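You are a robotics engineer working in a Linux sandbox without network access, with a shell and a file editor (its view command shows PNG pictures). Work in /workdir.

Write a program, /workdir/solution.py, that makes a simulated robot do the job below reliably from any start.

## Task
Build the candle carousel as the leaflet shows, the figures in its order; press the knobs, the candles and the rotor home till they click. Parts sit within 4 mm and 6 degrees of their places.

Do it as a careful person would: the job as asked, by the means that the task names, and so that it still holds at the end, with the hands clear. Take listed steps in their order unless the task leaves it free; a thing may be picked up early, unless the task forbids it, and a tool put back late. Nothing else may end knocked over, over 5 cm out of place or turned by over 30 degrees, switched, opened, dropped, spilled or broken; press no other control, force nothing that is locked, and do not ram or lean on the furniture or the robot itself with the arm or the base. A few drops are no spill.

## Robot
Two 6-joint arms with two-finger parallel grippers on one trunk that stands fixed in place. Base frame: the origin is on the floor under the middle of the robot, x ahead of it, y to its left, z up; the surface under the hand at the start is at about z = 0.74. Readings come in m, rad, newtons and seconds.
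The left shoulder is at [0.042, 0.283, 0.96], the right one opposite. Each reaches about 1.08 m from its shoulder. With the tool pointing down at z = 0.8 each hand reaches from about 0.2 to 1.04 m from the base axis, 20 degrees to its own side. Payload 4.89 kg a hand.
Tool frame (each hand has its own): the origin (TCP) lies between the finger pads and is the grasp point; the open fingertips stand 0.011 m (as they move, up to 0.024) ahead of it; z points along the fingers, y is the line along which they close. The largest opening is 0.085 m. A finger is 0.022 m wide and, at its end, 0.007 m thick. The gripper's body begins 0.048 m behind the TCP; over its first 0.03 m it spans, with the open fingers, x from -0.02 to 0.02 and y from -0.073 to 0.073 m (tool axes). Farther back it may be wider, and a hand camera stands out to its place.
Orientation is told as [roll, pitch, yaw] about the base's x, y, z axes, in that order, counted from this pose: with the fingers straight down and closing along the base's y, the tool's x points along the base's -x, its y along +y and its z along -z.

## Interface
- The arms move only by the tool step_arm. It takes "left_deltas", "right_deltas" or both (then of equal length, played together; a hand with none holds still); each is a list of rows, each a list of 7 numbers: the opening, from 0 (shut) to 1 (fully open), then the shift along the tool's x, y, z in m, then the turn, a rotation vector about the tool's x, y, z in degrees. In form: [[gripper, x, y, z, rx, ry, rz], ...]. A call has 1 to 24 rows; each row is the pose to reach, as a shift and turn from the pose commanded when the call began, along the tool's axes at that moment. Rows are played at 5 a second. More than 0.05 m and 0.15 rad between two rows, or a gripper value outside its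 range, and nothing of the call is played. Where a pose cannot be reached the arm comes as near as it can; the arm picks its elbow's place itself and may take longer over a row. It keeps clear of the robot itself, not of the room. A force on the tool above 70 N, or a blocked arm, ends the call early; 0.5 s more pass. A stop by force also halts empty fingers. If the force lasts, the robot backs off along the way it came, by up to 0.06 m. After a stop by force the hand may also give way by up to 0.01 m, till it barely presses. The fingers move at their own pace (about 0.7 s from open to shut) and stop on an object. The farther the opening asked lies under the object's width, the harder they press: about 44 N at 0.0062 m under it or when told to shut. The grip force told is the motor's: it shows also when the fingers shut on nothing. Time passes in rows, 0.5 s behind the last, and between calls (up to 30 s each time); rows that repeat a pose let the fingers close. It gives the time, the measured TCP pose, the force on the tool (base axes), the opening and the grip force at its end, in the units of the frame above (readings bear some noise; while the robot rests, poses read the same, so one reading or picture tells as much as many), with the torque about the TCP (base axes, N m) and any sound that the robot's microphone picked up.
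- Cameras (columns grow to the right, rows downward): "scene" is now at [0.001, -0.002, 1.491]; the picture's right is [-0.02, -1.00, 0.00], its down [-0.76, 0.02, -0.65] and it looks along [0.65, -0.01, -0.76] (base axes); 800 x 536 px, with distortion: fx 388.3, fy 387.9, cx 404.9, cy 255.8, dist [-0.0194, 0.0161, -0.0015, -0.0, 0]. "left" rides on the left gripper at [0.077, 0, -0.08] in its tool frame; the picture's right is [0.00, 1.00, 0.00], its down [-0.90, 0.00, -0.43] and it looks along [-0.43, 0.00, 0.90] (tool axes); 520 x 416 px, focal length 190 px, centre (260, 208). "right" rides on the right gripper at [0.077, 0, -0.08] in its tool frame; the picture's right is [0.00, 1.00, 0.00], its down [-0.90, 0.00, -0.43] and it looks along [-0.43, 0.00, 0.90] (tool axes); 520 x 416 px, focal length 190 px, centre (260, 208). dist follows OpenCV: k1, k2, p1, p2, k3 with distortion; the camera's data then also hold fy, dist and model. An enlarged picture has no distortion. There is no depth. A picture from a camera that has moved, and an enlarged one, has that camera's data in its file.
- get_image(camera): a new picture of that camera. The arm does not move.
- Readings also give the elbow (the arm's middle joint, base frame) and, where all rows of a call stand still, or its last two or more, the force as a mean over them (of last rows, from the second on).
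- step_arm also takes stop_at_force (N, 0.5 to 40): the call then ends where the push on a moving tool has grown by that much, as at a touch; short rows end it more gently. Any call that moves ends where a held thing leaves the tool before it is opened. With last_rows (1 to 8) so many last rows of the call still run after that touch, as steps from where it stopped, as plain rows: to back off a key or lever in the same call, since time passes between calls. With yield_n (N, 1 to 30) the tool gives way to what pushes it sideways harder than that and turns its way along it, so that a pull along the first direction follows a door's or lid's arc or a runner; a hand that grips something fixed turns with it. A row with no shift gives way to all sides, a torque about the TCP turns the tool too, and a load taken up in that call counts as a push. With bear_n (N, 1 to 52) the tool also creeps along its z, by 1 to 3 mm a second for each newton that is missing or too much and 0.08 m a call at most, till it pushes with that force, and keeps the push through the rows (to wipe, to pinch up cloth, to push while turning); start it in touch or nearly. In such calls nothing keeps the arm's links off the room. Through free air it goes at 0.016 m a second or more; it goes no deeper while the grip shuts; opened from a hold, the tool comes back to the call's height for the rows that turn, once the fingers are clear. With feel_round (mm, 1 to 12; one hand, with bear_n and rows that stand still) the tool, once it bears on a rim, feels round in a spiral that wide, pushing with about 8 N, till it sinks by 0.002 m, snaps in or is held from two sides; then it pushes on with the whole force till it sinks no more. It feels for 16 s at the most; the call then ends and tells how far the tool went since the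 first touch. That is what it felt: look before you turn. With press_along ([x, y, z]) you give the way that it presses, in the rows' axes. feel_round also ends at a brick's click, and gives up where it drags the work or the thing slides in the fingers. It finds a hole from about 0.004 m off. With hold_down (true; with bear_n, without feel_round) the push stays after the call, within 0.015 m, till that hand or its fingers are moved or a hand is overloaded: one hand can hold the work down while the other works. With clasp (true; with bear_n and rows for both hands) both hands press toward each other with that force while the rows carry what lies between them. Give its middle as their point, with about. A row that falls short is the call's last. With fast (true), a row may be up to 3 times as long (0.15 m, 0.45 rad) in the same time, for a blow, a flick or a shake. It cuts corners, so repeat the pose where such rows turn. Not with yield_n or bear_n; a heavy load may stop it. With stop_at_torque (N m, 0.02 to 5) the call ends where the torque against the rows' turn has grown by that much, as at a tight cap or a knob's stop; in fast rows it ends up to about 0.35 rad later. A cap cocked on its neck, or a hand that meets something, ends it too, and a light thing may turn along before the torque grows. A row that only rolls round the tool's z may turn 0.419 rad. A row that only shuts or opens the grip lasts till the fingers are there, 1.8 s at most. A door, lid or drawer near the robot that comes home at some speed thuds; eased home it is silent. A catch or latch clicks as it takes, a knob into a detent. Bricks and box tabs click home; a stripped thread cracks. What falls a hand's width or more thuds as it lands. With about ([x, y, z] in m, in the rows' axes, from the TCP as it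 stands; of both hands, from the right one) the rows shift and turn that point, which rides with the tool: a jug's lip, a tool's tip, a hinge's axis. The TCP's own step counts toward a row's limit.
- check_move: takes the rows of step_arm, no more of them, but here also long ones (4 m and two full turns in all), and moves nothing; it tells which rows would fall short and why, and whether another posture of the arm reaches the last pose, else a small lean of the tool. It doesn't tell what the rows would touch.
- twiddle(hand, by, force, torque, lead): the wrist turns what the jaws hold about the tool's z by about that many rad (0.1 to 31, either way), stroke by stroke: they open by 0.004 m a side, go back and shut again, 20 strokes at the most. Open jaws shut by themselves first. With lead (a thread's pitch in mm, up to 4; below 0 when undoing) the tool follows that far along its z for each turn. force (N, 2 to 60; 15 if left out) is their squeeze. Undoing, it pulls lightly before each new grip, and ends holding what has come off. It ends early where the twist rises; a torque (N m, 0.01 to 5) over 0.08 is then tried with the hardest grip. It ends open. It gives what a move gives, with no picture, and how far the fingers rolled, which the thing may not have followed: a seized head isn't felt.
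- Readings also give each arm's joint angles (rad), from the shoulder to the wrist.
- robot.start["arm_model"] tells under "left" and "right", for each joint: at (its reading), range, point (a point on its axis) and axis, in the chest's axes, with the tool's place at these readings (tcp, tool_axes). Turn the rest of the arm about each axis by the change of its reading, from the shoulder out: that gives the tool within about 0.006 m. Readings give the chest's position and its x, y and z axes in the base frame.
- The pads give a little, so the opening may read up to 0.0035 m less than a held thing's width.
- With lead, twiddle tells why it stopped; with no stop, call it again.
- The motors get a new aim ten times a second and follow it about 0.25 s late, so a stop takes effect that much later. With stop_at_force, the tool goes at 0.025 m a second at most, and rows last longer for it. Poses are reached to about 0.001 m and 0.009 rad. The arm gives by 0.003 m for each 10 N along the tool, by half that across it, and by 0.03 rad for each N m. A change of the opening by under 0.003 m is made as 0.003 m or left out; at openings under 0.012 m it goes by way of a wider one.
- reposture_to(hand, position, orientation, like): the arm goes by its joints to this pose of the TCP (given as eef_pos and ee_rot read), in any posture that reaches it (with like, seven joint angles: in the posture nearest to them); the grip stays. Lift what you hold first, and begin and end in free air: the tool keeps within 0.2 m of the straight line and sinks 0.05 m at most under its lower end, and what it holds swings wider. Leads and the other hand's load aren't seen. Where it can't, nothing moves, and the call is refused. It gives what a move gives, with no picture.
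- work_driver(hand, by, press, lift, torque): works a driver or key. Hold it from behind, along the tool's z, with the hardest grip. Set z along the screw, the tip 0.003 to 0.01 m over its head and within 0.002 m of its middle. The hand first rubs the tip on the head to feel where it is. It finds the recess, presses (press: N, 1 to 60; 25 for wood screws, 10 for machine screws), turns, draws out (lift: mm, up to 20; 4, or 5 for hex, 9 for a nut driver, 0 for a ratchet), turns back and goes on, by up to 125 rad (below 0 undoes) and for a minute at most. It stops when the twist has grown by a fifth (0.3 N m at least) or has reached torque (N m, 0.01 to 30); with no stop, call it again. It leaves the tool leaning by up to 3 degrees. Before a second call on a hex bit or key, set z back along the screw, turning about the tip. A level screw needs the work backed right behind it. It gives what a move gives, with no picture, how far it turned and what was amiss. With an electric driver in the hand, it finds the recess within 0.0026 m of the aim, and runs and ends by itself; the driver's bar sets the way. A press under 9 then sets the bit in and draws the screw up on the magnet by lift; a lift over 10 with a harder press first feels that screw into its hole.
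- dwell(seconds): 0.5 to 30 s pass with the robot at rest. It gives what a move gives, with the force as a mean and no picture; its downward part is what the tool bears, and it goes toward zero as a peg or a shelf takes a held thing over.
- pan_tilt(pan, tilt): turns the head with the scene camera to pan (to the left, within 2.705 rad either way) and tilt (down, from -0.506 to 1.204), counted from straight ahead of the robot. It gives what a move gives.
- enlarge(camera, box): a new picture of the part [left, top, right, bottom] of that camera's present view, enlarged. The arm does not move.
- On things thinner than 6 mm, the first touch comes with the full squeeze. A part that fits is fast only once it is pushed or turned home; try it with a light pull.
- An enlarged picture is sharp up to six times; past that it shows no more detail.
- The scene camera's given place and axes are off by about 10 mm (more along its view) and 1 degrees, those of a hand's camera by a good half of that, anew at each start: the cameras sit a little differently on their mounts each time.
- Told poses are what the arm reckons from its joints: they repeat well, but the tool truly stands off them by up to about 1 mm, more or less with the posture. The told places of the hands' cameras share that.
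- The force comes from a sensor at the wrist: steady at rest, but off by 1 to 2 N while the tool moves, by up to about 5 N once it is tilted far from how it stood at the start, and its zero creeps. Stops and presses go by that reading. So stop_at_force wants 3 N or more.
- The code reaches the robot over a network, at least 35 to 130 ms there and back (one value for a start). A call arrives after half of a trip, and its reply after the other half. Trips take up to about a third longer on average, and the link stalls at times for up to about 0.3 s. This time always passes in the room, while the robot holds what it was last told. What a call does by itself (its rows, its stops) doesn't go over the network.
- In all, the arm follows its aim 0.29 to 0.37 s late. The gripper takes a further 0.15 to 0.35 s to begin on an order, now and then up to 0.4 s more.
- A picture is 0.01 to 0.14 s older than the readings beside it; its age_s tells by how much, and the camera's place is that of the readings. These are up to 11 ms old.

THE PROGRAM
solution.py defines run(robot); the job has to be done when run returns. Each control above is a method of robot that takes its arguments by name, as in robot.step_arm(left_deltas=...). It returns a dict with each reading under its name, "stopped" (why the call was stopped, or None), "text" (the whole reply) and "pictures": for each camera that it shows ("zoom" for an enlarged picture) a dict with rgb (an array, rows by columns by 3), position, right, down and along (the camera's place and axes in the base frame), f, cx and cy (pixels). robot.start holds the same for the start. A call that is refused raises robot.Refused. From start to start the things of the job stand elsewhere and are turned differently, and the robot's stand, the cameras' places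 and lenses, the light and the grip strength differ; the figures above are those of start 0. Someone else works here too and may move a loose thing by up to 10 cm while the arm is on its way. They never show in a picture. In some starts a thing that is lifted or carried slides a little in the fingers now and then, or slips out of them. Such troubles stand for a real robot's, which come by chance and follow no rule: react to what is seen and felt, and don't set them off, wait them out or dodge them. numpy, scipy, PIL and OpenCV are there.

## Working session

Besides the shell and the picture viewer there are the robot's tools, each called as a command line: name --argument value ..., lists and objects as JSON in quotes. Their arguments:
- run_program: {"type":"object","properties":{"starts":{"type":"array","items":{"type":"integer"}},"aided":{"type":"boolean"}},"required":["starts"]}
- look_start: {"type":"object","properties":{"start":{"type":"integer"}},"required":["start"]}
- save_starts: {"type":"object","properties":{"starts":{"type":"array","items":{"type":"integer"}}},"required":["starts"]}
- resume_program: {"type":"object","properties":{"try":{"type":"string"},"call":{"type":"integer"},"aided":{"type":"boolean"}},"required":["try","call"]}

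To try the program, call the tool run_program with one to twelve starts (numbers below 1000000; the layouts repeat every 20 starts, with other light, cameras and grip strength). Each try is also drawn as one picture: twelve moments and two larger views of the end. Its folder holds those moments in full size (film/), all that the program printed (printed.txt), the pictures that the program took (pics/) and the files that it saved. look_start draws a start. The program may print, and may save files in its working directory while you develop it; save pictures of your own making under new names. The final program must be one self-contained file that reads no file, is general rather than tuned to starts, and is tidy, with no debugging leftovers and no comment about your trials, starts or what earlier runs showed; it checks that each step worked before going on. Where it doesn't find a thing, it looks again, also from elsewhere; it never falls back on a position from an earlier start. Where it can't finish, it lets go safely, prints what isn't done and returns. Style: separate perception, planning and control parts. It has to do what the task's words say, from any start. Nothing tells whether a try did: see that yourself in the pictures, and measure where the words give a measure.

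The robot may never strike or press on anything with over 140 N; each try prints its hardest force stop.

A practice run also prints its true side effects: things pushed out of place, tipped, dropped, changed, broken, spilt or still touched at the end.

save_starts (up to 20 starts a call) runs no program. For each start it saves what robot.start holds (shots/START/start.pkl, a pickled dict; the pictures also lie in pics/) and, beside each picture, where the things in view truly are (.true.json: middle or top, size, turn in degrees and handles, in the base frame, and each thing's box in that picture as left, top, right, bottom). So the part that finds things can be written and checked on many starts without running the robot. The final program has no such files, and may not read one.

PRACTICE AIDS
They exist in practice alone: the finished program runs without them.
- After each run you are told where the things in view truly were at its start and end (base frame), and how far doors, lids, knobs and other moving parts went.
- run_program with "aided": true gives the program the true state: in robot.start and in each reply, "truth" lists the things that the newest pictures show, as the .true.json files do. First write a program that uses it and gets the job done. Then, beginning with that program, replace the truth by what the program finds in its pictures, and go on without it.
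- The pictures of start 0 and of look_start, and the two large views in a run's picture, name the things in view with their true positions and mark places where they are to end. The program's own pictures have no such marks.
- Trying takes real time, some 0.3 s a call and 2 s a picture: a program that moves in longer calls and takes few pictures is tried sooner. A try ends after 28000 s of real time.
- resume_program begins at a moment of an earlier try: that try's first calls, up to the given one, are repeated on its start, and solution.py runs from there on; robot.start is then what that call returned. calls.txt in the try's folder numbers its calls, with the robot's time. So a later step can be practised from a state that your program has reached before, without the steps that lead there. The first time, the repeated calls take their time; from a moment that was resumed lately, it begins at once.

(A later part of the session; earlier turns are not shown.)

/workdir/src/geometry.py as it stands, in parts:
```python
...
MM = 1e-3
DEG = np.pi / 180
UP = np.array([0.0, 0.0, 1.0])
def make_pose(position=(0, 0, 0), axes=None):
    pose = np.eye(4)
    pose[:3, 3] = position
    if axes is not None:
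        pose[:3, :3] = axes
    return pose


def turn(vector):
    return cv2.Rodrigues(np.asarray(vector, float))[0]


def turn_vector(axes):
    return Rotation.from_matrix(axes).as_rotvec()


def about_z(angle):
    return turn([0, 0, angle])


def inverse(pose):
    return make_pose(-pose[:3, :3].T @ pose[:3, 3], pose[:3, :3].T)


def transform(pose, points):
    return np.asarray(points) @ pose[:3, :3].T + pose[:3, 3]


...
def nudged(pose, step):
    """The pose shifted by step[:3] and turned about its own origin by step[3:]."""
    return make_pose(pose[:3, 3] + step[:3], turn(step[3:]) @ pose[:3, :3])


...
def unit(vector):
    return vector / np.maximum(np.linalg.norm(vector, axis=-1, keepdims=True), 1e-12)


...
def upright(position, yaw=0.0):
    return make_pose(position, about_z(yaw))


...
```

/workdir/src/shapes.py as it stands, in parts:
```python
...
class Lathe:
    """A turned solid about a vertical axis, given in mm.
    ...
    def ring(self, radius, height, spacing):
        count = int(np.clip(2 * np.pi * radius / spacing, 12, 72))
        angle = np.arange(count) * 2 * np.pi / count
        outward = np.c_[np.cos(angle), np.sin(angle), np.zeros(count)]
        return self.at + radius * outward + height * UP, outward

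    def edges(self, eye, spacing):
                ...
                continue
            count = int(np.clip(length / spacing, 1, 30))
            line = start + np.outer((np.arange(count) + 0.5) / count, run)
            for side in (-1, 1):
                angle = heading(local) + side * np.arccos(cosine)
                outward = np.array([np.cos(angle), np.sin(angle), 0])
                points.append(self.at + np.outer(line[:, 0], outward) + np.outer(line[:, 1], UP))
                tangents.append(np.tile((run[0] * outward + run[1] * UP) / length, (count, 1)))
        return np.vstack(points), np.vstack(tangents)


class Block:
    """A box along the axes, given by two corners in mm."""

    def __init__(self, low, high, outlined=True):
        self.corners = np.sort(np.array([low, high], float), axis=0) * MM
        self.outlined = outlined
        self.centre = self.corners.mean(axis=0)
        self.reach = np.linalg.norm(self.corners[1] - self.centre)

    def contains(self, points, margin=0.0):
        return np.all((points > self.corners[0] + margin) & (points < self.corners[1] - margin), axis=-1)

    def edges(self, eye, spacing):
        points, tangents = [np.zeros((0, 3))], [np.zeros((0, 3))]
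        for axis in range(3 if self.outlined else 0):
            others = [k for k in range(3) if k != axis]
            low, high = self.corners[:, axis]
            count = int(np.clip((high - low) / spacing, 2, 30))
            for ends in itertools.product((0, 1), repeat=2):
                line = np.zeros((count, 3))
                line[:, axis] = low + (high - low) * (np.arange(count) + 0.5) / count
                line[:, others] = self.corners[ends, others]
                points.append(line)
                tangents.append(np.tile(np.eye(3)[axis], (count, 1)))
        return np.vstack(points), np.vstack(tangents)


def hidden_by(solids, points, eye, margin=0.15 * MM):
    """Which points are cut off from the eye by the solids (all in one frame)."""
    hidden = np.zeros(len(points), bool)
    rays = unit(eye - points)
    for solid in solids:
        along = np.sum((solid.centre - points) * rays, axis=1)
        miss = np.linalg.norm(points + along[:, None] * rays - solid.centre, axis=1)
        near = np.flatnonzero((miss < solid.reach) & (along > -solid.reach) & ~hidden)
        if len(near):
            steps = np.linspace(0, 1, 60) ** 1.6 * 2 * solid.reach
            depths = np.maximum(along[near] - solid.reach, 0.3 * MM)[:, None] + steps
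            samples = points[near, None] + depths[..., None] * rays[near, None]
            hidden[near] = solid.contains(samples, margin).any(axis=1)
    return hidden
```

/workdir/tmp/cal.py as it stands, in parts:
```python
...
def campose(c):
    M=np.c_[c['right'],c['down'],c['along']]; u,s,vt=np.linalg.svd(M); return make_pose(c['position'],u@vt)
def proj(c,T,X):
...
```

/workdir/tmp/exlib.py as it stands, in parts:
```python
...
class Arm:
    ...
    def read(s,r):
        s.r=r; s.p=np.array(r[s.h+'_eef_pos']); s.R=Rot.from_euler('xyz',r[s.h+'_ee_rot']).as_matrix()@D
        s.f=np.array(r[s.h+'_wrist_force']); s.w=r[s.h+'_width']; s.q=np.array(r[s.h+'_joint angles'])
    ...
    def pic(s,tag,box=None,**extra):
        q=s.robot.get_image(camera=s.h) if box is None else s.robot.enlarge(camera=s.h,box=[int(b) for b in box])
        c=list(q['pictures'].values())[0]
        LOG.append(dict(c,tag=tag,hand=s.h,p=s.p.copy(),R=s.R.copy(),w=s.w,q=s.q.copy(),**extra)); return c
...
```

View /workdir/tmp/a.png

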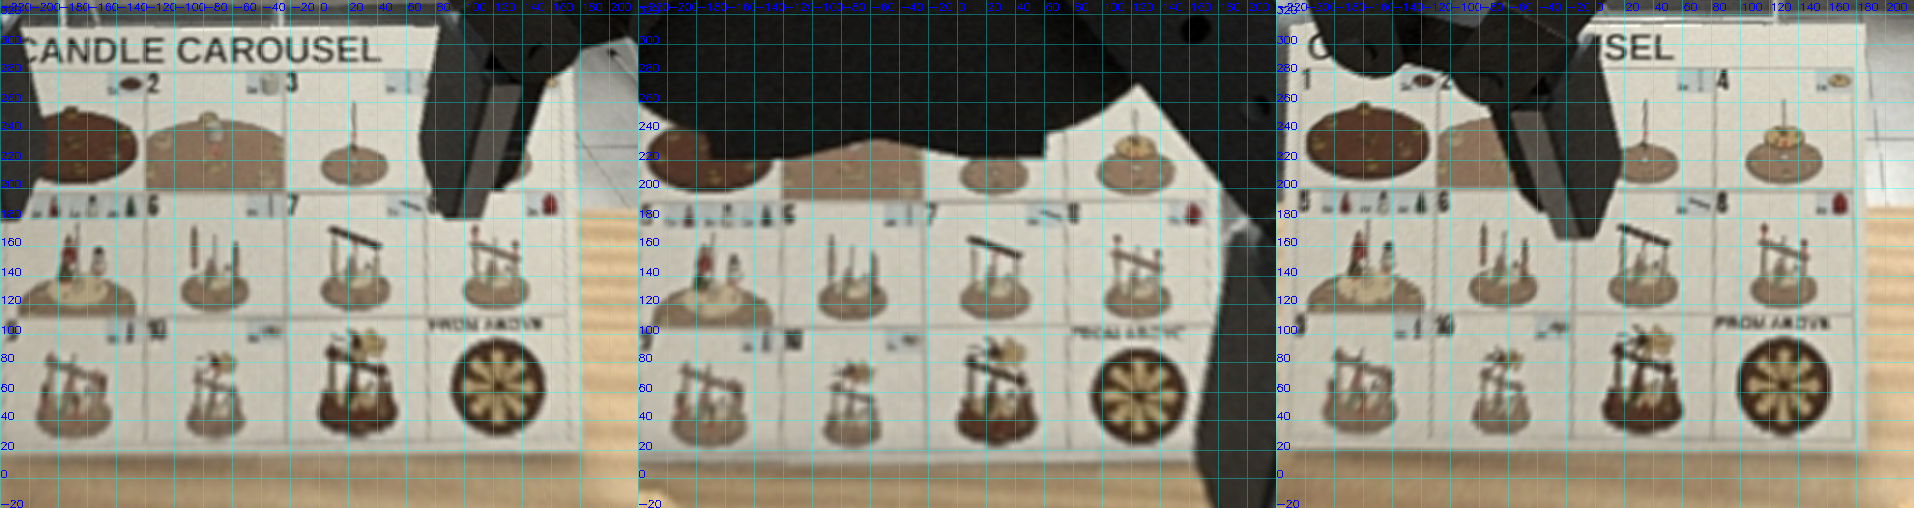

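```bash
cd /workdir
python3 - <<'E'
s=open('src/shapes.py').read()
s=s.replace('''        return np.vstack(points), np.vstack(tangents)


class Block:''','''        return np.vstack(points), np.vstack(tangents)

    def surface(self, spacing):
        outline = np.vstack([self.profile, [0, self.high]])
        travel = np.r_[0, np.cumsum(np.linalg.norm(np.diff(outline, axis=0), axis=1))]
        stops = np.linspace(0, travel[-1], int(travel[-1] / spacing) + 2)
        radii, heights = (np.interp(stops, travel, column) for column in outline.T)
        return np.vstack([self.ring(r, h, spacing)[0] for r, h in zip(radii, heights)])


class Block:''')
i=s.index('class Block:'); j=s.index('def hidden_by')
s=s[:i]+'''class Block:
    """A box between two corners (mm) in a frame of its own."""

    def __init__(self, low, high, frame=None):
        self.corners = np.sort(np.array([low, high], float), axis=0) * MM
        self.frame = np.eye(4) if frame is None else frame
        self.into = inverse(self.frame)
        self.middle = self.corners.mean(axis=0)
        self.half = self.corners[1] - self.middle
        self.centre = transform(self.frame, self.middle)
        self.reach = np.linalg.norm(self.half)
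        self.vertices = transform(self.frame, list(itertools.product(*self.corners.T)))

    def contains(self, points, margin=0.0):
        return np.all(np.abs(transform(self.into, points) - self.middle) < self.half - margin, axis=-1)

    def distance(self, points):
        excess = np.abs(transform(self.into, points) - self.middle) - self.half
        return np.linalg.norm(np.maximum(excess, 0), axis=-1) + np.minimum(excess.max(axis=-1), 0)

    def edges(self, eye, spacing):
        lines = [Line(self.vertices[a], self.vertices[b]).edges(eye, spacing)
                 for a, b in itertools.combinations(range(8), 2) if a ^ b in (1, 2, 4)]
        return np.vstack([line[0] for line in lines]), np.vstack([line[1] for line in lines])

    def surface(self, spacing):
        ticks = [np.linspace(low, high, int((high - low) / spacing) + 2) for low, high in self.corners.T]
        grid = np.stack(np.meshgrid(*ticks), axis=-1).reshape(-1, 3)
        return transform(self.frame, grid[np.isclose(np.abs(grid - self.middle), self.half).any(axis=1)])


class Line:
    """A straight edge that hides nothing, between two points in metres."""

    reach = 0.0

    def __init__(self, start, end):
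        self.centre, self.run = (start + end) / 2, end - start

    def edges(self, eye, spacing):
        count = int(np.clip(np.linalg.norm(self.run) / spacing, 1, 30))
        points = self.centre + np.outer((np.arange(count) + 0.5) / count - 0.5, self.run)
        return points, np.tile(unit(self.run), (count, 1))

    def surface(self, spacing):
        return self.edges(None, spacing)[0]


'''+s[j:]
open('src/shapes.py','w').write(s)
E
cat > src/parts.py <<'E'
from shapes import *
# ======================================================================================
# The kit: shapes and colours of its parts (mm, origin under the middle of the foot).
# ======================================================================================


@dataclass(eq=False)
class Kind:
    """A sort of thing. `marks` are (colour, points in mm) and `margins` points that lack the colour."""
    name: str
    solids: list
    marks: list
    margins: tuple = ()
    symmetry: int = 0

    def __post_init__(self):
        self.cloud = np.vstack([solid.surface(4.5 * MM) for solid in self.solids])
        self.radius = np.hypot(*self.cloud[:, :2].T).max()
        self.height = self.cloud[:, 2].max()
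        self.middle = UP * self.height / 2
        self.hull = Block(self.cloud.min(axis=0) / MM, self.cloud.max(axis=0) / MM)


def circle(radius, height, count=8, phase=0.0):
    angle = phase + np.arange(count) * 2 * np.pi / count
    return np.c_[radius * np.cos(angle), radius * np.sin(angle), np.full(count, float(height))]


def column(radius, *heights):
    return np.vstack([circle(radius, height, 6) for height in heights])


def patch(xs, ys, height):
    return np.array([(x, y, height) for x in xs for y in ys], float)


def tube(outer, inner, low, high, at=(0, 0)):
    return Lathe([(outer, low), (outer, high)], [(outer, high), (inner, high)], (inner, low, high), at)


def blade(angle):
    pitch = about_z(angle) @ turn([BLADE_PITCH, 0, 0])
    corners = np.array([(14, -4.5, 0), (70, -17, 0), (76, 0, 0), (70, 17, 0), (14, 4.5, 0)]) * MM
    corners = corners @ pitch.T + UP * 11 * MM
    return [Line(a, b) for a, b in zip(corners, corners[1:])]


BLADE_PITCH = 35 * DEG
SOCKET_PLACES = np.array([(74, 0), (-74, 0)])
CUP_PLACES = np.array([(52.7, 62.8), (-52.7, 62.8), (-52.7, -62.8), (52.7, -62.8)])
PEG_PLACES = circle(36, 0, 3, 30 * DEG)[:, :2]
RACK_FLOOR = 5
RACK_PLACES = {"spindle": [(0, 0)], "post": [(-69, 0), (69, 0)],
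               "candle": [(-69, 51.5), (-23, 51.5), (23, 51.5), (69, 51.5)]}

BASE = Kind(
    "base",
    [Lathe([(100, 0), (100, 17), (97, 20)], [(97, 20)]), tube(14.5, 10.9, 20, 24.5),
     *(tube(11.3, 6.4, 20, 32, place) for place in SOCKET_PLACES),
     *(tube(10.75, 7.75, 20, 31.4, place) for place in CUP_PLACES)],
    [("walnut", np.vstack([circle(35, 20), circle(58, 20, 12), circle(94, 19, 16)]))],
    ("walnut", circle(116, 10, 16)), symmetry=2)
BEARING = Kind(
    "bearing",
    [Lathe([(8.7, 0), (10, 1.5), (10, 17), (9, 18)], [(4.7, 18)], (4.0, 4, 18))],
    [("white", column(6.5, 6, 15))], ("white", np.vstack([circle(17, 9), circle(4, 34, 4)])))
SPINDLE = Kind(
    "spindle",
    [Lathe([(2, 0), (3, 1), (3, 174), (2, 175)], [(2, 175)]), Lathe([(8, 15), (8, 20.5), (7.5, 21)], [(7.7, 21)])],
    [("brass", circle(5.5, 19))], ("brass", circle(15, 18)))
TURNTABLE = Kind(
    "turntable",
    [Lathe([(52, 0), (52, 6)], [(52, 6)]), tube(8.5, 3.7, 6, 25),
     *(Lathe([(2.75, 6), (2.75, 15), (2.2, 16)], [(2.2, 16)], at=place) for place in PEG_PLACES)],
    [("pale", np.vstack([circle(25, 6), circle(46, 6, 16)]))], ("pale", circle(61, 3, 16)), symmetry=3)
GNOME = Kind(
    "gnome",
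    [Lathe([(11, 0), (12, 1), (12, 11), (8, 28), (6, 30), (7.5, 33), (7.5, 37), (5.8, 40), (1, 52)],
           [(6, 30), (5.8, 40)])],
    [("red", np.vstack([column(8, 5, 14), column(1.5, 44)]))], ("red", circle(19, 10)))
SNOWMAN = Kind(
    "snowman",
    [Lathe([(10, 0), (12, 3), (12, 14.5), (7.3, 22), (8.6, 27), (8.6, 32), (6.5, 37), (8.7, 37), (8.7, 38.5),
            (6, 38.5), (6, 47)], [(6, 47)])],
    [("white", column(9, 5, 12)), ("black", column(3, 43))], ("white", circle(19, 10)))
FIR = Kind(
    "fir",
    [Lathe([(11, 0), (12, 1), (12, 11), (8.5, 21), (10, 21.5), (5.3, 34.5), (7.3, 35), (1, 52)])],
    [("green", np.vstack([column(8, 5, 14), column(3, 28), column(1.5, 42)]))], ("green", circle(19, 10)))
POST = Kind(
    "post",
    [Lathe([(5, 0), (6, 1), (6, 14), (8, 14), (9, 20), (7, 26), (8, 45), (8.2, 75), (8, 100), (6.8, 117),
            (8.4, 123), (7.5, 126), (4, 126), (4, 147), (3.3, 148)], [(3.3, 148)])],
    [("beech", column(3, 25, 50, 75, 100, 120))], ("beech", np.vstack([circle(17, 45), circle(17, 100)])))
CROSSBAR = Kind(
    "crossbar",
    [Block((-88, -12, 0), (88, 12, 10)),
     *(Lathe([(radius, 9.9), (radius, 10)], [(radius, 10)], at=(x, 0))
       for x, radius in ((-74, 4.8), (0, 4.4), (74, 4.8)))],
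    [("walnut", patch((-83, -55, -20, 20, 55, 83), (-7, 7), 8))],
    ("walnut", np.vstack([patch((-70, -25, 25, 70), (-22, 22), 5), patch((-97, 97), (-5, 5), 5)])), symmetry=2)
KNOB = Kind(
    "knob",
    [Lathe([(8, 0), (9, 1), (9, 15), (6.5, 20), (2, 25)], [(4.5, 0)], (4, 0, 13))],
    [("red", np.vstack([column(6, 4, 13), column(1.5, 21)]))],
    ("red", np.vstack([circle(15, 8), circle(12, 23), circle(4, -7, 4), circle(3, 32, 4)])))
CANDLE = Kind(
    "candle",
    [Lathe([(6, 0), (7, 1), (7, 63), (4, 66)], [(4, 66)])],
    [("red", column(3.5, 25, 42, 59))], ("red", circle(14, 42)))
ROTOR = Kind(
    "rotor",
    [Lathe([(13, 0), (14, 1), (14, 20), (8, 22), (8, 38), (4, 42)], [(4, 42)]),
     *(line for k in range(8) for line in blade(k * np.pi / 4))],
    [("walnut", np.vstack([column(9, 18), column(4, 34)]))], ("walnut", circle(30, 14, 16)), symmetry=8)
RACK = Kind(
    "rack",
    [Block((-90, -20, 0), (90, 72, 20))],
    [("pale", patch((-82, -45, 0, 45, 82), (-13, 25, 66), 20)),
     ("red", np.array([(x, y, z) for x, y in RACK_PLACES["candle"] for z in (35, 60)]))],
    ("pale", np.vstack([patch((-60, 0, 60), (-32, 84), 10), patch((-102, 102), (0, 50), 10)])), symmetry=1)

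# A leaflet stand: its origin is the middle of the sheet's lower edge, and it leans back along x.
SHEET = make_pose(UP * 4 * MM, turn([0, 30 * DEG, 0]))
STAND_WIDTH, STAND_DEPTH = 420, 190
STAND = Kind(
    "leaflet stand",
    [Block((0, -210, 0), (3, 210, 297), SHEET), Block((0, -210, 0), (STAND_DEPTH, 210, 3))],
    [], symmetry=1)


def finger_reach(opening):
    """How far the fingertips stand ahead of the TCP: they swing on 57 mm links."""
    sine = (opening / 2 - 5.3 * MM) / (57.15 * MM)
    return 24 * MM - 57.15 * MM * (0.9957 - np.sqrt(1 - sine ** 2))


def hand_blocks(opening):
    """The gripper as (block, wanted extra room) in the tool frame."""
    half, tip = opening / 2 / MM, finger_reach(opening) / MM
    knuckle = 66 + 7 * opening / 0.085
    blocks = [(Block((-20, -41, -96), (20, 41, -47)), 3 * MM),
              (Block((-55, -17, -120), (-30, 17, -79)), 4 * MM),
              (Block((63, -17, -118), (102, 17, -80)), 5 * MM),
              (Block((30, -7, -128), (70, 7, -100)), 4 * MM)]
    for side in (-1, 1):
        blocks += [(Block((-11, side * half, tip - 38), (11, side * (half + 7.5), tip)), 0.0),
                   (Block((-11, side * (half + 6), tip - 42), (11, side * (half + 13.5), tip - 6)), 0.0),
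                   (Block((-18, side * (half + 1), -60), (18, side * (half + 37), tip - 41)), 2 * MM),
                   (Block((-15, side * 30, -96), (15, side * knuckle, tip - 66)), 3 * MM)]
    return blocks
E
cat > src/vision.py <<'E'
from parts import *
# ======================================================================================
# Perception, part 1: views, and fitting a known shape to the edges in them.
# ======================================================================================


class Camera:
    """A hand camera: its told mount, the correction found for it, and how it sees the table's colour."""

    def __init__(self, picture, tool):
        self.mount = inverse(tool) @ told_pose(picture)
        self.optics = picture["f"], picture["cx"], picture["cy"]
        self.size = picture["rgb"].shape[1::-1]
        self.correction = np.eye(4)
        self.table_tone = np.zeros(3)

    def box_around(self, tool, points, room):
        """The part of the picture that shows these points with some room (m) around them."""
        focal, cx, cy = self.optics
        local = transform(inverse(tool @ self.mount @ self.correction), points)
        depth = np.maximum(local[:, 2:], 0.02)
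        pixels, pad = local[:, :2] / depth * focal + (cx, cy), focal * room / depth
        low, high = (pixels - pad).min(axis=0), (pixels + pad).max(axis=0)
        size = np.array(self.size, float)
        half = size / 2 * np.clip(((high - low) / size).max(), 1 / 6, 1)
        centre = np.clip((low + high) / 2, half, size - half)
        return [int(round(value)) for value in (*(centre - half), *(centre + half))]


def told_pose(picture):
    left, _, right = np.linalg.svd(np.c_[picture["right"], picture["down"], picture["along"]])
    return make_pose(picture["position"], left @ right)


def tone_of(rgb):
    """Log brightness, log red / green and log green / blue."""
    logs = np.log(rgb.astype(np.float32) + 6)
    red, green, blue = logs[..., 0], logs[..., 1], logs[..., 2]
    return np.stack([logs.mean(axis=-1), red - green, green - blue], axis=-1)


def ramp(value, zero, one):
    return np.clip((value - zero) / (one - zero), 0, 1)


def lookup(image, pixels):
    """Bilinear samples of an image at an array of (column, row)."""
    flat = pixels.reshape(-1, 2).astype(np.float32)
    padded = np.zeros((-(-max(len(flat), 1) // 1024) * 1024, 2), np.float32)
    padded[:len(flat)] = flat
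    samples = cv2.remap(image, padded.reshape(-1, 1024, 2), None, cv2.INTER_LINEAR, borderMode=cv2.BORDER_REPLICATE)
    return samples.reshape(len(padded), -1)[:len(flat)].reshape(pixels.shape[:-1] + image.shape[2:])


# Colours, told by their tone relative to the table top, which cancels the light and the camera's cast.
COLOURS = {
    "red": lambda light, red, yellow: ramp(red, 0.4, 0.65),
    "green": lambda light, red, yellow: ramp(red, -0.3, -0.5),
    "white": lambda light, red, yellow: ramp(yellow, -0.06, -0.16) * ramp(red, 0.02, -0.05)
    * ramp(red, -0.45, -0.3) * ramp(light, -0.9, -0.6),
    "black": lambda light, red, yellow: ramp(light, -0.2, -0.55) * ramp(red + yellow, -0.12, -0.3),
    "walnut": lambda light, red, yellow: ramp(light, -0.12, -0.32) * ramp(red - 0.5 * yellow, 0.04, 0.12)
    * ramp(red, 0.85, 0.6),
    "brass": lambda light, red, yellow: ramp(yellow, 0.2, 0.5) * ramp(red, -0.4, -0.25),
    "beech": lambda light, red, yellow: ramp(red + yellow, 0.08, 0.25) * ramp(red, 0.55, 0.35),
    "pale": lambda light, red, yellow: ramp(light, -0.1, 0.35) * ramp(yellow, -0.32, -0.22),
    "table": lambda light, red, yellow: ramp(np.abs(red), 0.13, 0.08) * ramp(np.abs(yellow), 0.17, 0.11)
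    * ramp(light, -0.9, -0.6),
}


class View:
    """One picture with the camera's place; the hand that carries the camera hides part of it."""

    def __init__(self, picture, camera, opening):
        self.rgb, self.camera, self.told = picture["rgb"], camera, told_pose(picture)
        self.focal = picture["f"]
        self.centre = np.array([picture["cx"], picture["cy"]]) - 0.5
        self.size = np.array(self.rgb.shape[1::-1])
        self.tool = self.told @ inverse(camera.mount)
        self.hand = [block for block, _ in hand_blocks(opening)]
        del self.hand[2:4]
        self.cache = {}

    @property
    def pose(self):
        return self.told @ self.camera.correction

    def project(self, points):
        local = transform(inverse(self.pose), points)
        return local[..., :2] / np.maximum(local[..., 2:], 1e-3) * self.focal + self.centre

    def shows(self, pixels, border=2):
        return np.all((pixels > border) & (pixels < self.size - 1 - border), axis=-1)

    def pixel_size(self, point):
        return max(transform(inverse(self.pose), point)[2], 0.02) / self.focal

    def smooth(self, blur):
        blur = round(2 * blur) / 2
        if blur not in self.cache:
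            self.cache[blur] = cv2.GaussianBlur(np.log(self.rgb.astype(np.float32) + 25), (0, 0), blur)
        return self.cache[blur]

    def colour(self, name):
        if name not in self.cache:
            tone = tone_of(cv2.GaussianBlur(self.rgb, (0, 0), 0.8)) - self.camera.table_tone
            self.cache[name] = COLOURS[name](*np.moveaxis(tone, -1, 0)).astype(np.float32)
        return self.cache[name]

    def outline(self, kind, pose, others=()):
        """The visible edges of a thing, as points and tangents in its own frame."""
        place = self.pose[:3, 3]
        eye = transform(inverse(pose), place)
        spacing = max(4 * self.pixel_size(transform(pose, kind.middle)), 0.6 * MM)
        points, tangents = map(np.vstack, zip(*(solid.edges(eye, spacing) for solid in kind.solids)))
        keep = self.shows(self.project(transform(pose, points)))
        points, tangents = points[keep], tangents[keep]
        screens = [(kind.solids, pose, 0.15 * MM), (self.hand, self.tool, -0.4 * MM)]
        screens += [(other.kind.solids, other.pose, -0.4 * MM) for other in others]
        for solids, frame, margin in screens:
            into = inverse(frame)
            keep = ~hidden_by(solids, transform(into @ pose, points), transform(into, place), margin)
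            points, tangents = points[keep], tangents[keep]
        return points, tangents

    def normals(self, points, tangents):
        run = unit(self.project(points + 0.1 * MM * tangents) - self.project(points))
        return np.stack([run[..., 1], -run[..., 0]], axis=-1)

    def match(self, points, tangents, reach):
        """Finds an edge within `reach` pixels of each point.

        Gives how each point's image moves across its edge as the point moves, the gaps, and the contrasts.
        """
        pixels, normals = self.project(points), self.normals(points, tangents)
        offsets = np.arange(-np.ceil(2 * reach) - 3, np.ceil(2 * reach) + 4) / 2
        across = pixels[:, None] + offsets[:, None] * normals[:, None]
        along = normals[:, None, ::-1] * (1.5, -1.5)
        profile = sum(lookup(self.smooth(1.0), across + k * along) for k in (-1, 0, 1)) / 3
        slope, offsets = np.linalg.norm(profile[:, 2:] - profile[:, :-2], axis=-1), offsets[1:-1]
        peaks = (slope[:, 1:-1] >= slope[:, :-2]) & (slope[:, 1:-1] >= slope[:, 2:])
        merit = np.sqrt(slope[:, 1:-1]) * peaks * np.exp(-(offsets[1:-1] / reach) ** 2)
        rows, best = np.arange(len(points)), merit.argmax(axis=1) + 1
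        before, peak, after = (slope[rows, best + k] for k in (-1, 0, 1))
        gaps = offsets[best] + 0.25 * np.clip((before - after) / np.minimum(before - 2 * peak + after, -1e-9), -2, 2)
        slant = np.sum(normals * (pixels - self.centre), axis=1, keepdims=True) / self.focal
        depth = transform(inverse(self.pose), points)[:, 2:]
        motion = np.c_[normals, -slant] @ self.pose[:3, :3].T * self.focal / depth
        return motion, gaps, ramp(peak * (merit.max(axis=1) > 0), 0.012, 0.045)


@dataclass(eq=False)
class Thing:
    kind: Kind
    pose: np.ndarray
    quality: float = 1.0

    @property
    def middle(self):
        return transform(self.pose, self.kind.middle)

    @property
    def cloud(self):
        return transform(self.pose, self.kind.cloud)


def shifts(*vectors):
    """Ways in which a pose may be off, as rows of (shift, turn), each one standard deviation long."""
    return np.c_[np.array(vectors, float), np.zeros((len(vectors), 3))]


def turns(pose, pivot, *vectors):
    return np.c_[np.cross(vectors, pose[:3, 3] - pivot), np.array(vectors, float)]


def best_aligned(kind, poses, views, step, others=()):
    """Of nearby poses, `step` metres apart, the one whose outline lies on the most edges."""
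    poses = np.array(poses)
    nominal, scores = poses[len(poses) // 2], np.zeros(len(poses))
    for view in views:
        points, tangents = view.outline(kind, nominal, others)
        if len(points) < 8:
            continue
        pick = np.linspace(0, len(points) - 1, min(len(points), 220)).astype(int)
        points, tangents = points[pick], tangents[pick]
        blur = np.clip(0.45 * step / view.pixel_size(transform(nominal, kind.middle)), 1.0, 5.0)
        image = view.smooth(blur)
        for chunk in np.array_split(np.arange(len(poses)), len(poses) // 1500 + 1):
            axes = poses[chunk, :3, :3].transpose(0, 2, 1)
            world = points @ axes + poses[chunk, None, :3, 3]
            pixels, normals = view.project(world), blur * view.normals(world, tangents @ axes)
            across, along = (np.linalg.norm(lookup(image, pixels + d) - lookup(image, pixels - d), axis=-1)
                             for d in (normals, normals[..., ::-1] * (1, -1)))
            contrast = np.maximum(across - along, 0)
            scores[chunk] += np.sum(contrast / (contrast + 0.12) * view.shows(pixels), axis=1)
    return poses[scores.argmax()]


def edge_equations(view, pose, outline, reach):
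    """Weighted least-squares rows for a shift and turn of the pose, and how many points sit on edges."""
    points, tangents = transform(pose, outline[0]), outline[1] @ pose[:3, :3].T
    motion, gaps, contrast = view.match(points, tangents, reach)
    weights = contrast / (1 + (gaps / (0.35 * reach)) ** 2) * min(1.0, 60 / len(points)) / 0.6 ** 2
    rows = np.c_[motion, np.cross(points - pose[:3, 3], motion)]
    return rows, gaps, weights, np.sum(contrast * ramp(np.abs(gaps), 1.8, 1.0))


def fit(thing, views, freedom, start=None, slack=1.5 * MM, others=()):
    """Refines a thing's pose on the edges, within `freedom` of its present pose."""
    pose = thing.pose if start is None else start
    offset = np.r_[pose[:3, 3] - thing.pose[:3, 3], turn_vector(pose[:3, :3] @ thing.pose[:3, :3].T)]
    state = np.linalg.lstsq(freedom.T, offset, rcond=None)[0]
    for round_, share in enumerate((1, 1, 0.7, 0.5, 0.35, 0.25, 0.2, 0.2)):
        if round_ in (0, 3):
            outlines = [(view, view.outline(thing.kind, pose, others)) for view in views]
            outlines = [(view, outline) for view, outline in outlines if len(outline[0]) >= 8]
        system, pull, found = np.eye(len(state)), -state, 0.0
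        for view, outline in outlines:
            reach = np.clip(share * slack / view.pixel_size(transform(pose, thing.kind.middle)), 2.0, 14.0)
            rows, gaps, weights, hits = edge_equations(view, pose, outline, reach)
            rows = rows @ freedom.T
            system, pull, found = system + rows.T * weights @ rows, pull + rows.T @ (weights * gaps), found + hits
        step = np.linalg.solve(system, pull)
        state, pose = state + step, nudged(pose, step @ freedom)
    return Thing(thing.kind, pose, found / max(sum(len(outline[0]) for _, outline in outlines), 1))


def pose_grid(pose, *sweeps):
    """Poses around one pose; each sweep is (row of shift and turn for one step, steps to either side)."""
    ranges = [np.arange(-count, count + 1) for _, count in sweeps]
    steps = np.array(list(itertools.product(*ranges))) @ np.array([row for row, _ in sweeps])
    poses = np.tile(np.eye(4), (len(steps), 1, 1))
    poses[:, :3, :3] = Rotation.from_rotvec(steps[:, 3:]).as_matrix() @ pose[:3, :3]
    poses[:, :3, 3] = pose[:3, 3] + steps[:, :3]
    return poses


def calibrate(camera, views, base, slack):
    """Finds the camera's true mount, with the base's pose, from views of the base from several sides."""
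    base_freedom = np.diag([0.02, 0.02, 0.002, 0.002, 0.002, 0.05])
    mount_freedom = np.diag([0.006, 0.006, 0.01, 0.012, 0.012, 0.012])
    pose = base.pose
    for round_, share in enumerate((1, 1, 0.7, 0.5, 0.3, 0.2, 0.1, 0.1, 0.1, 0.1)):
        if round_ in (0, 4):
            outlines = [(view, view.outline(BASE, pose)) for view in views]
            outlines = [(view, outline) for view, outline in outlines if len(outline[0]) >= 40]
        moved = np.r_[pose[:3, 3] - base.pose[:3, 3], turn_vector(pose[:3, :3] @ base.pose[:3, :3].T)]
        mount = np.r_[camera.correction[:3, 3], turn_vector(camera.correction[:3, :3])]
        system, pull = np.eye(12), -np.r_[moved / base_freedom.diagonal(), mount / mount_freedom.diagonal()]
        found = 0.0
        for view, outline in outlines:
            reach = np.clip(share * slack / view.pixel_size(pose[:3, 3]), 2.0, 10.0)
            rows, gaps, weights, hits = edge_equations(view, pose, outline, reach)
            axes, lever = view.pose[:3, :3], pose[:3, 3] - view.pose[:3, 3]
            own = -np.c_[rows[:, :3] @ axes, (rows[:, 3:] + np.cross(lever, rows[:, :3])) @ axes]
            rows = np.c_[rows @ base_freedom, own @ mount_freedom]
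            system, pull, found = system + rows.T * weights @ rows, pull + rows.T @ (weights * gaps), found + hits
        step = np.linalg.solve(system, pull)
        pose = nudged(pose, base_freedom @ step[:6])
        camera.correction = camera.correction @ nudged(np.eye(4), mount_freedom @ step[6:])
    return Thing(BASE, pose, found / max(sum(len(outline[0]) for _, outline in outlines), 1))
E
cat > tmp/off.py <<'E'
import sys,os; os.environ['OMP_NUM_THREADS']='1'; os.environ['OPENBLAS_NUM_THREADS']='1'
sys.path.insert(0,'src')
from vision import *
import pickle,time
np.set_printoptions(precision=2,suppress=True,linewidth=170)
ST=pickle.load(open('shots/0/start.pkl','rb'))
def tool_of(r,h): return make_pose(r[h+'_eef_pos'],Rotation.from_euler('xyz',r[h+'_ee_rot']).as_matrix()@np.diag([-1.,1,-1]))
CAM={h:Camera(ST['pictures'][h],tool_of(ST,h)) for h in('left','right')}
for h in CAM:
    m=np.load(f'tmp/mount_{h}.npy'); CAM[h].correction=make_pose(m[:3]*MM,turn(m[3:]*DEG))
def load(f):
    L=pickle.load(open(f,'rb')); V=[View(c,CAM[c['hand']],c['w']) for c in L]
    for v,c in zip(V,L): v.tag=c['tag']; v.h=c['hand']
    return V
def overlay(v,things,scale=1,others=(),text=''):
    im=cv2.resize(v.rgb[...,::-1],None,fx=scale,fy=scale,interpolation=cv2.INTER_CUBIC).copy()
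    for t in things:
        P,T=v.outline(t.kind,t.pose,others)
        if not len(P): continue
        W=transform(t.pose,P); uv=v.project(W); _,g,c=v.match(W,T@t.pose[:3,:3].T,2)
        for p,ok in zip(uv,(c>.5)&(abs(g)<1.3)): cv2.circle(im,tuple(np.round(((p+.5)*scale-.5)*8).astype(int)),8,(0,255,0) if ok else (255,0,255),-1,cv2.LINE_AA,3)
    cv2.putText(im,text,(4,16),0,.5,(255,255,0),2)
    return im
def sheet(ims,cols,f='tmp/a.png'):
    while len(ims)%cols: ims.append(ims[0]*0)
    cv2.imwrite(f,np.vstack([np.hstack(ims[i:i+cols]) for i in range(0,len(ims),cols)]))
def vec(T): return np.r_[T[:3,3]*1000,turn_vector(T[:3,:3])/DEG]
def lying(c,yaw,k): 
    R=about_z(yaw)@turn([0,np.pi/2,0]); return make_pose(np.array(c)-R@k.middle,R)
E
cat > tmp/t1.py <<'E'
exec(open('tmp/off.py').read())
V6=load('runs/006_start0/log.pkl'); V=load('runs/007_start0/log.pkl'); V8=load('runs/008_start0/log.pkl')
for h,vs in(('right',V6),('left',V)):
    t=time.time()
    b=calibrate(CAM[h],[v for v in vs if v.tag in('base','ring')]+[v for v in V8 if v.tag=='tile' and v.h==h],Thing(BASE,upright([.595,.048,.74],0)),2*MM)
    print(h,vec(CAM[h].correction),vec(b.pose),b.quality,time.time()-t)
ims=[overlay(V6[10],[b])]
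items=[(BEARING,[.435,-.036,.74],0,[6,7]),(FIR,[.525,-.183,.74],0,[11,12]),(SNOWMAN,[.454,-.135,.74],0,[16,17]),(GNOME,[.405,-.149,.74],0,[21,22]),(TURNTABLE,[.536,.242,.74],62,[48,49]),(ROTOR,[.709,.251,.74],86,[53,54]),(CROSSBAR,[.755,.056,.74],-93,[58]),(CANDLE,[.692,-.152,.745],0,[31,32]),(SPINDLE,[.751,-.215,.745],0,[36,37]),(POST,[.744,-.147,.745],0,[42,43]),(RACK,[.751,-.215,.74],96,[37,36])]
for k,p,yaw,ix in items:
    th=Thing(k,upright(p,yaw*DEG)); vs=[V[i] for i in ix]; t=time.time()
    s=best_aligned(k,pose_grid(th.pose,(shifts([.0015,0,0])[0],7),(shifts([0,.0015,0])[0],7)),vs,.0015)
    fr=np.vstack([np.diag([.005,.005,.002,.01,.01,.05 if k.symmetry else 0])])
    r=fit(th,vs,fr,s); print(k.name,vec(s)[:3],vec(r.pose),round(r.quality,2),round(time.time()-t,2))
    ims.append(overlay(vs[0],[r]))
sheet(ims,4)
E
python3 tmp/t1.py
```

```text
right [ -0.94   3.88 -14.55   0.09  -1.02   0.16] [595.65  49.01 739.38  -0.12   0.14   0.46] 0.8633422942371612 0.5235037803649902
left [-2.71 -0.61 -9.65 -0.6  -0.21 -0.44] [595.21  48.35 738.67   0.11   0.02   0.41] 0.8727265218637279 0.28822803497314453
bearing [435. -36. 740.] [434.43 -35.43 740.49   0.38   0.2    0.01] 0.89 0.04
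fir [ 525. -183.  740.] [ 525.77 -182.31  739.64   -0.14    0.06    0.  ] 0.63 0.05
snowman [ 455.5 -135.   740. ] [ 454.38 -134.71  740.71    0.19    0.05    0.  ] 0.68 0.06
gnome [ 405. -149.  740.] [ 405.4  -148.64  740.26   -0.09   -0.37   -0.  ] 0.81 0.05
turntable [536. 242. 740.] [536.46 242.52 740.45  -0.21  -0.1   61.82] 0.78 0.06
rotor [709. 251. 740.] [708.69 251.2  740.57  -0.33  -0.26  85.7 ] 0.73 0.07
crossbar [755.  56. 740.] [755.39  56.61 740.19  -0.26   0.02 -92.62] 1.0 0.03
candle [ 692.  -150.5  745. ] [ 692.7  -150.8   745.21   -0.03   -0.39    0.  ] 0.86 0.04
spindle [ 751. -215.  745.] [ 751.12 -214.92  745.68   -0.13   -0.11    0.  ] 0.82 0.03
post [ 744.  -145.5  745. ] [ 744.52 -146.17  745.01   -0.1     0.1     0.  ] 0.8 0.05
rack [ 751. -215.  740.] [ 751.06 -214.67  740.06   -0.02   -0.16   95.84] 0.9 0.02
```

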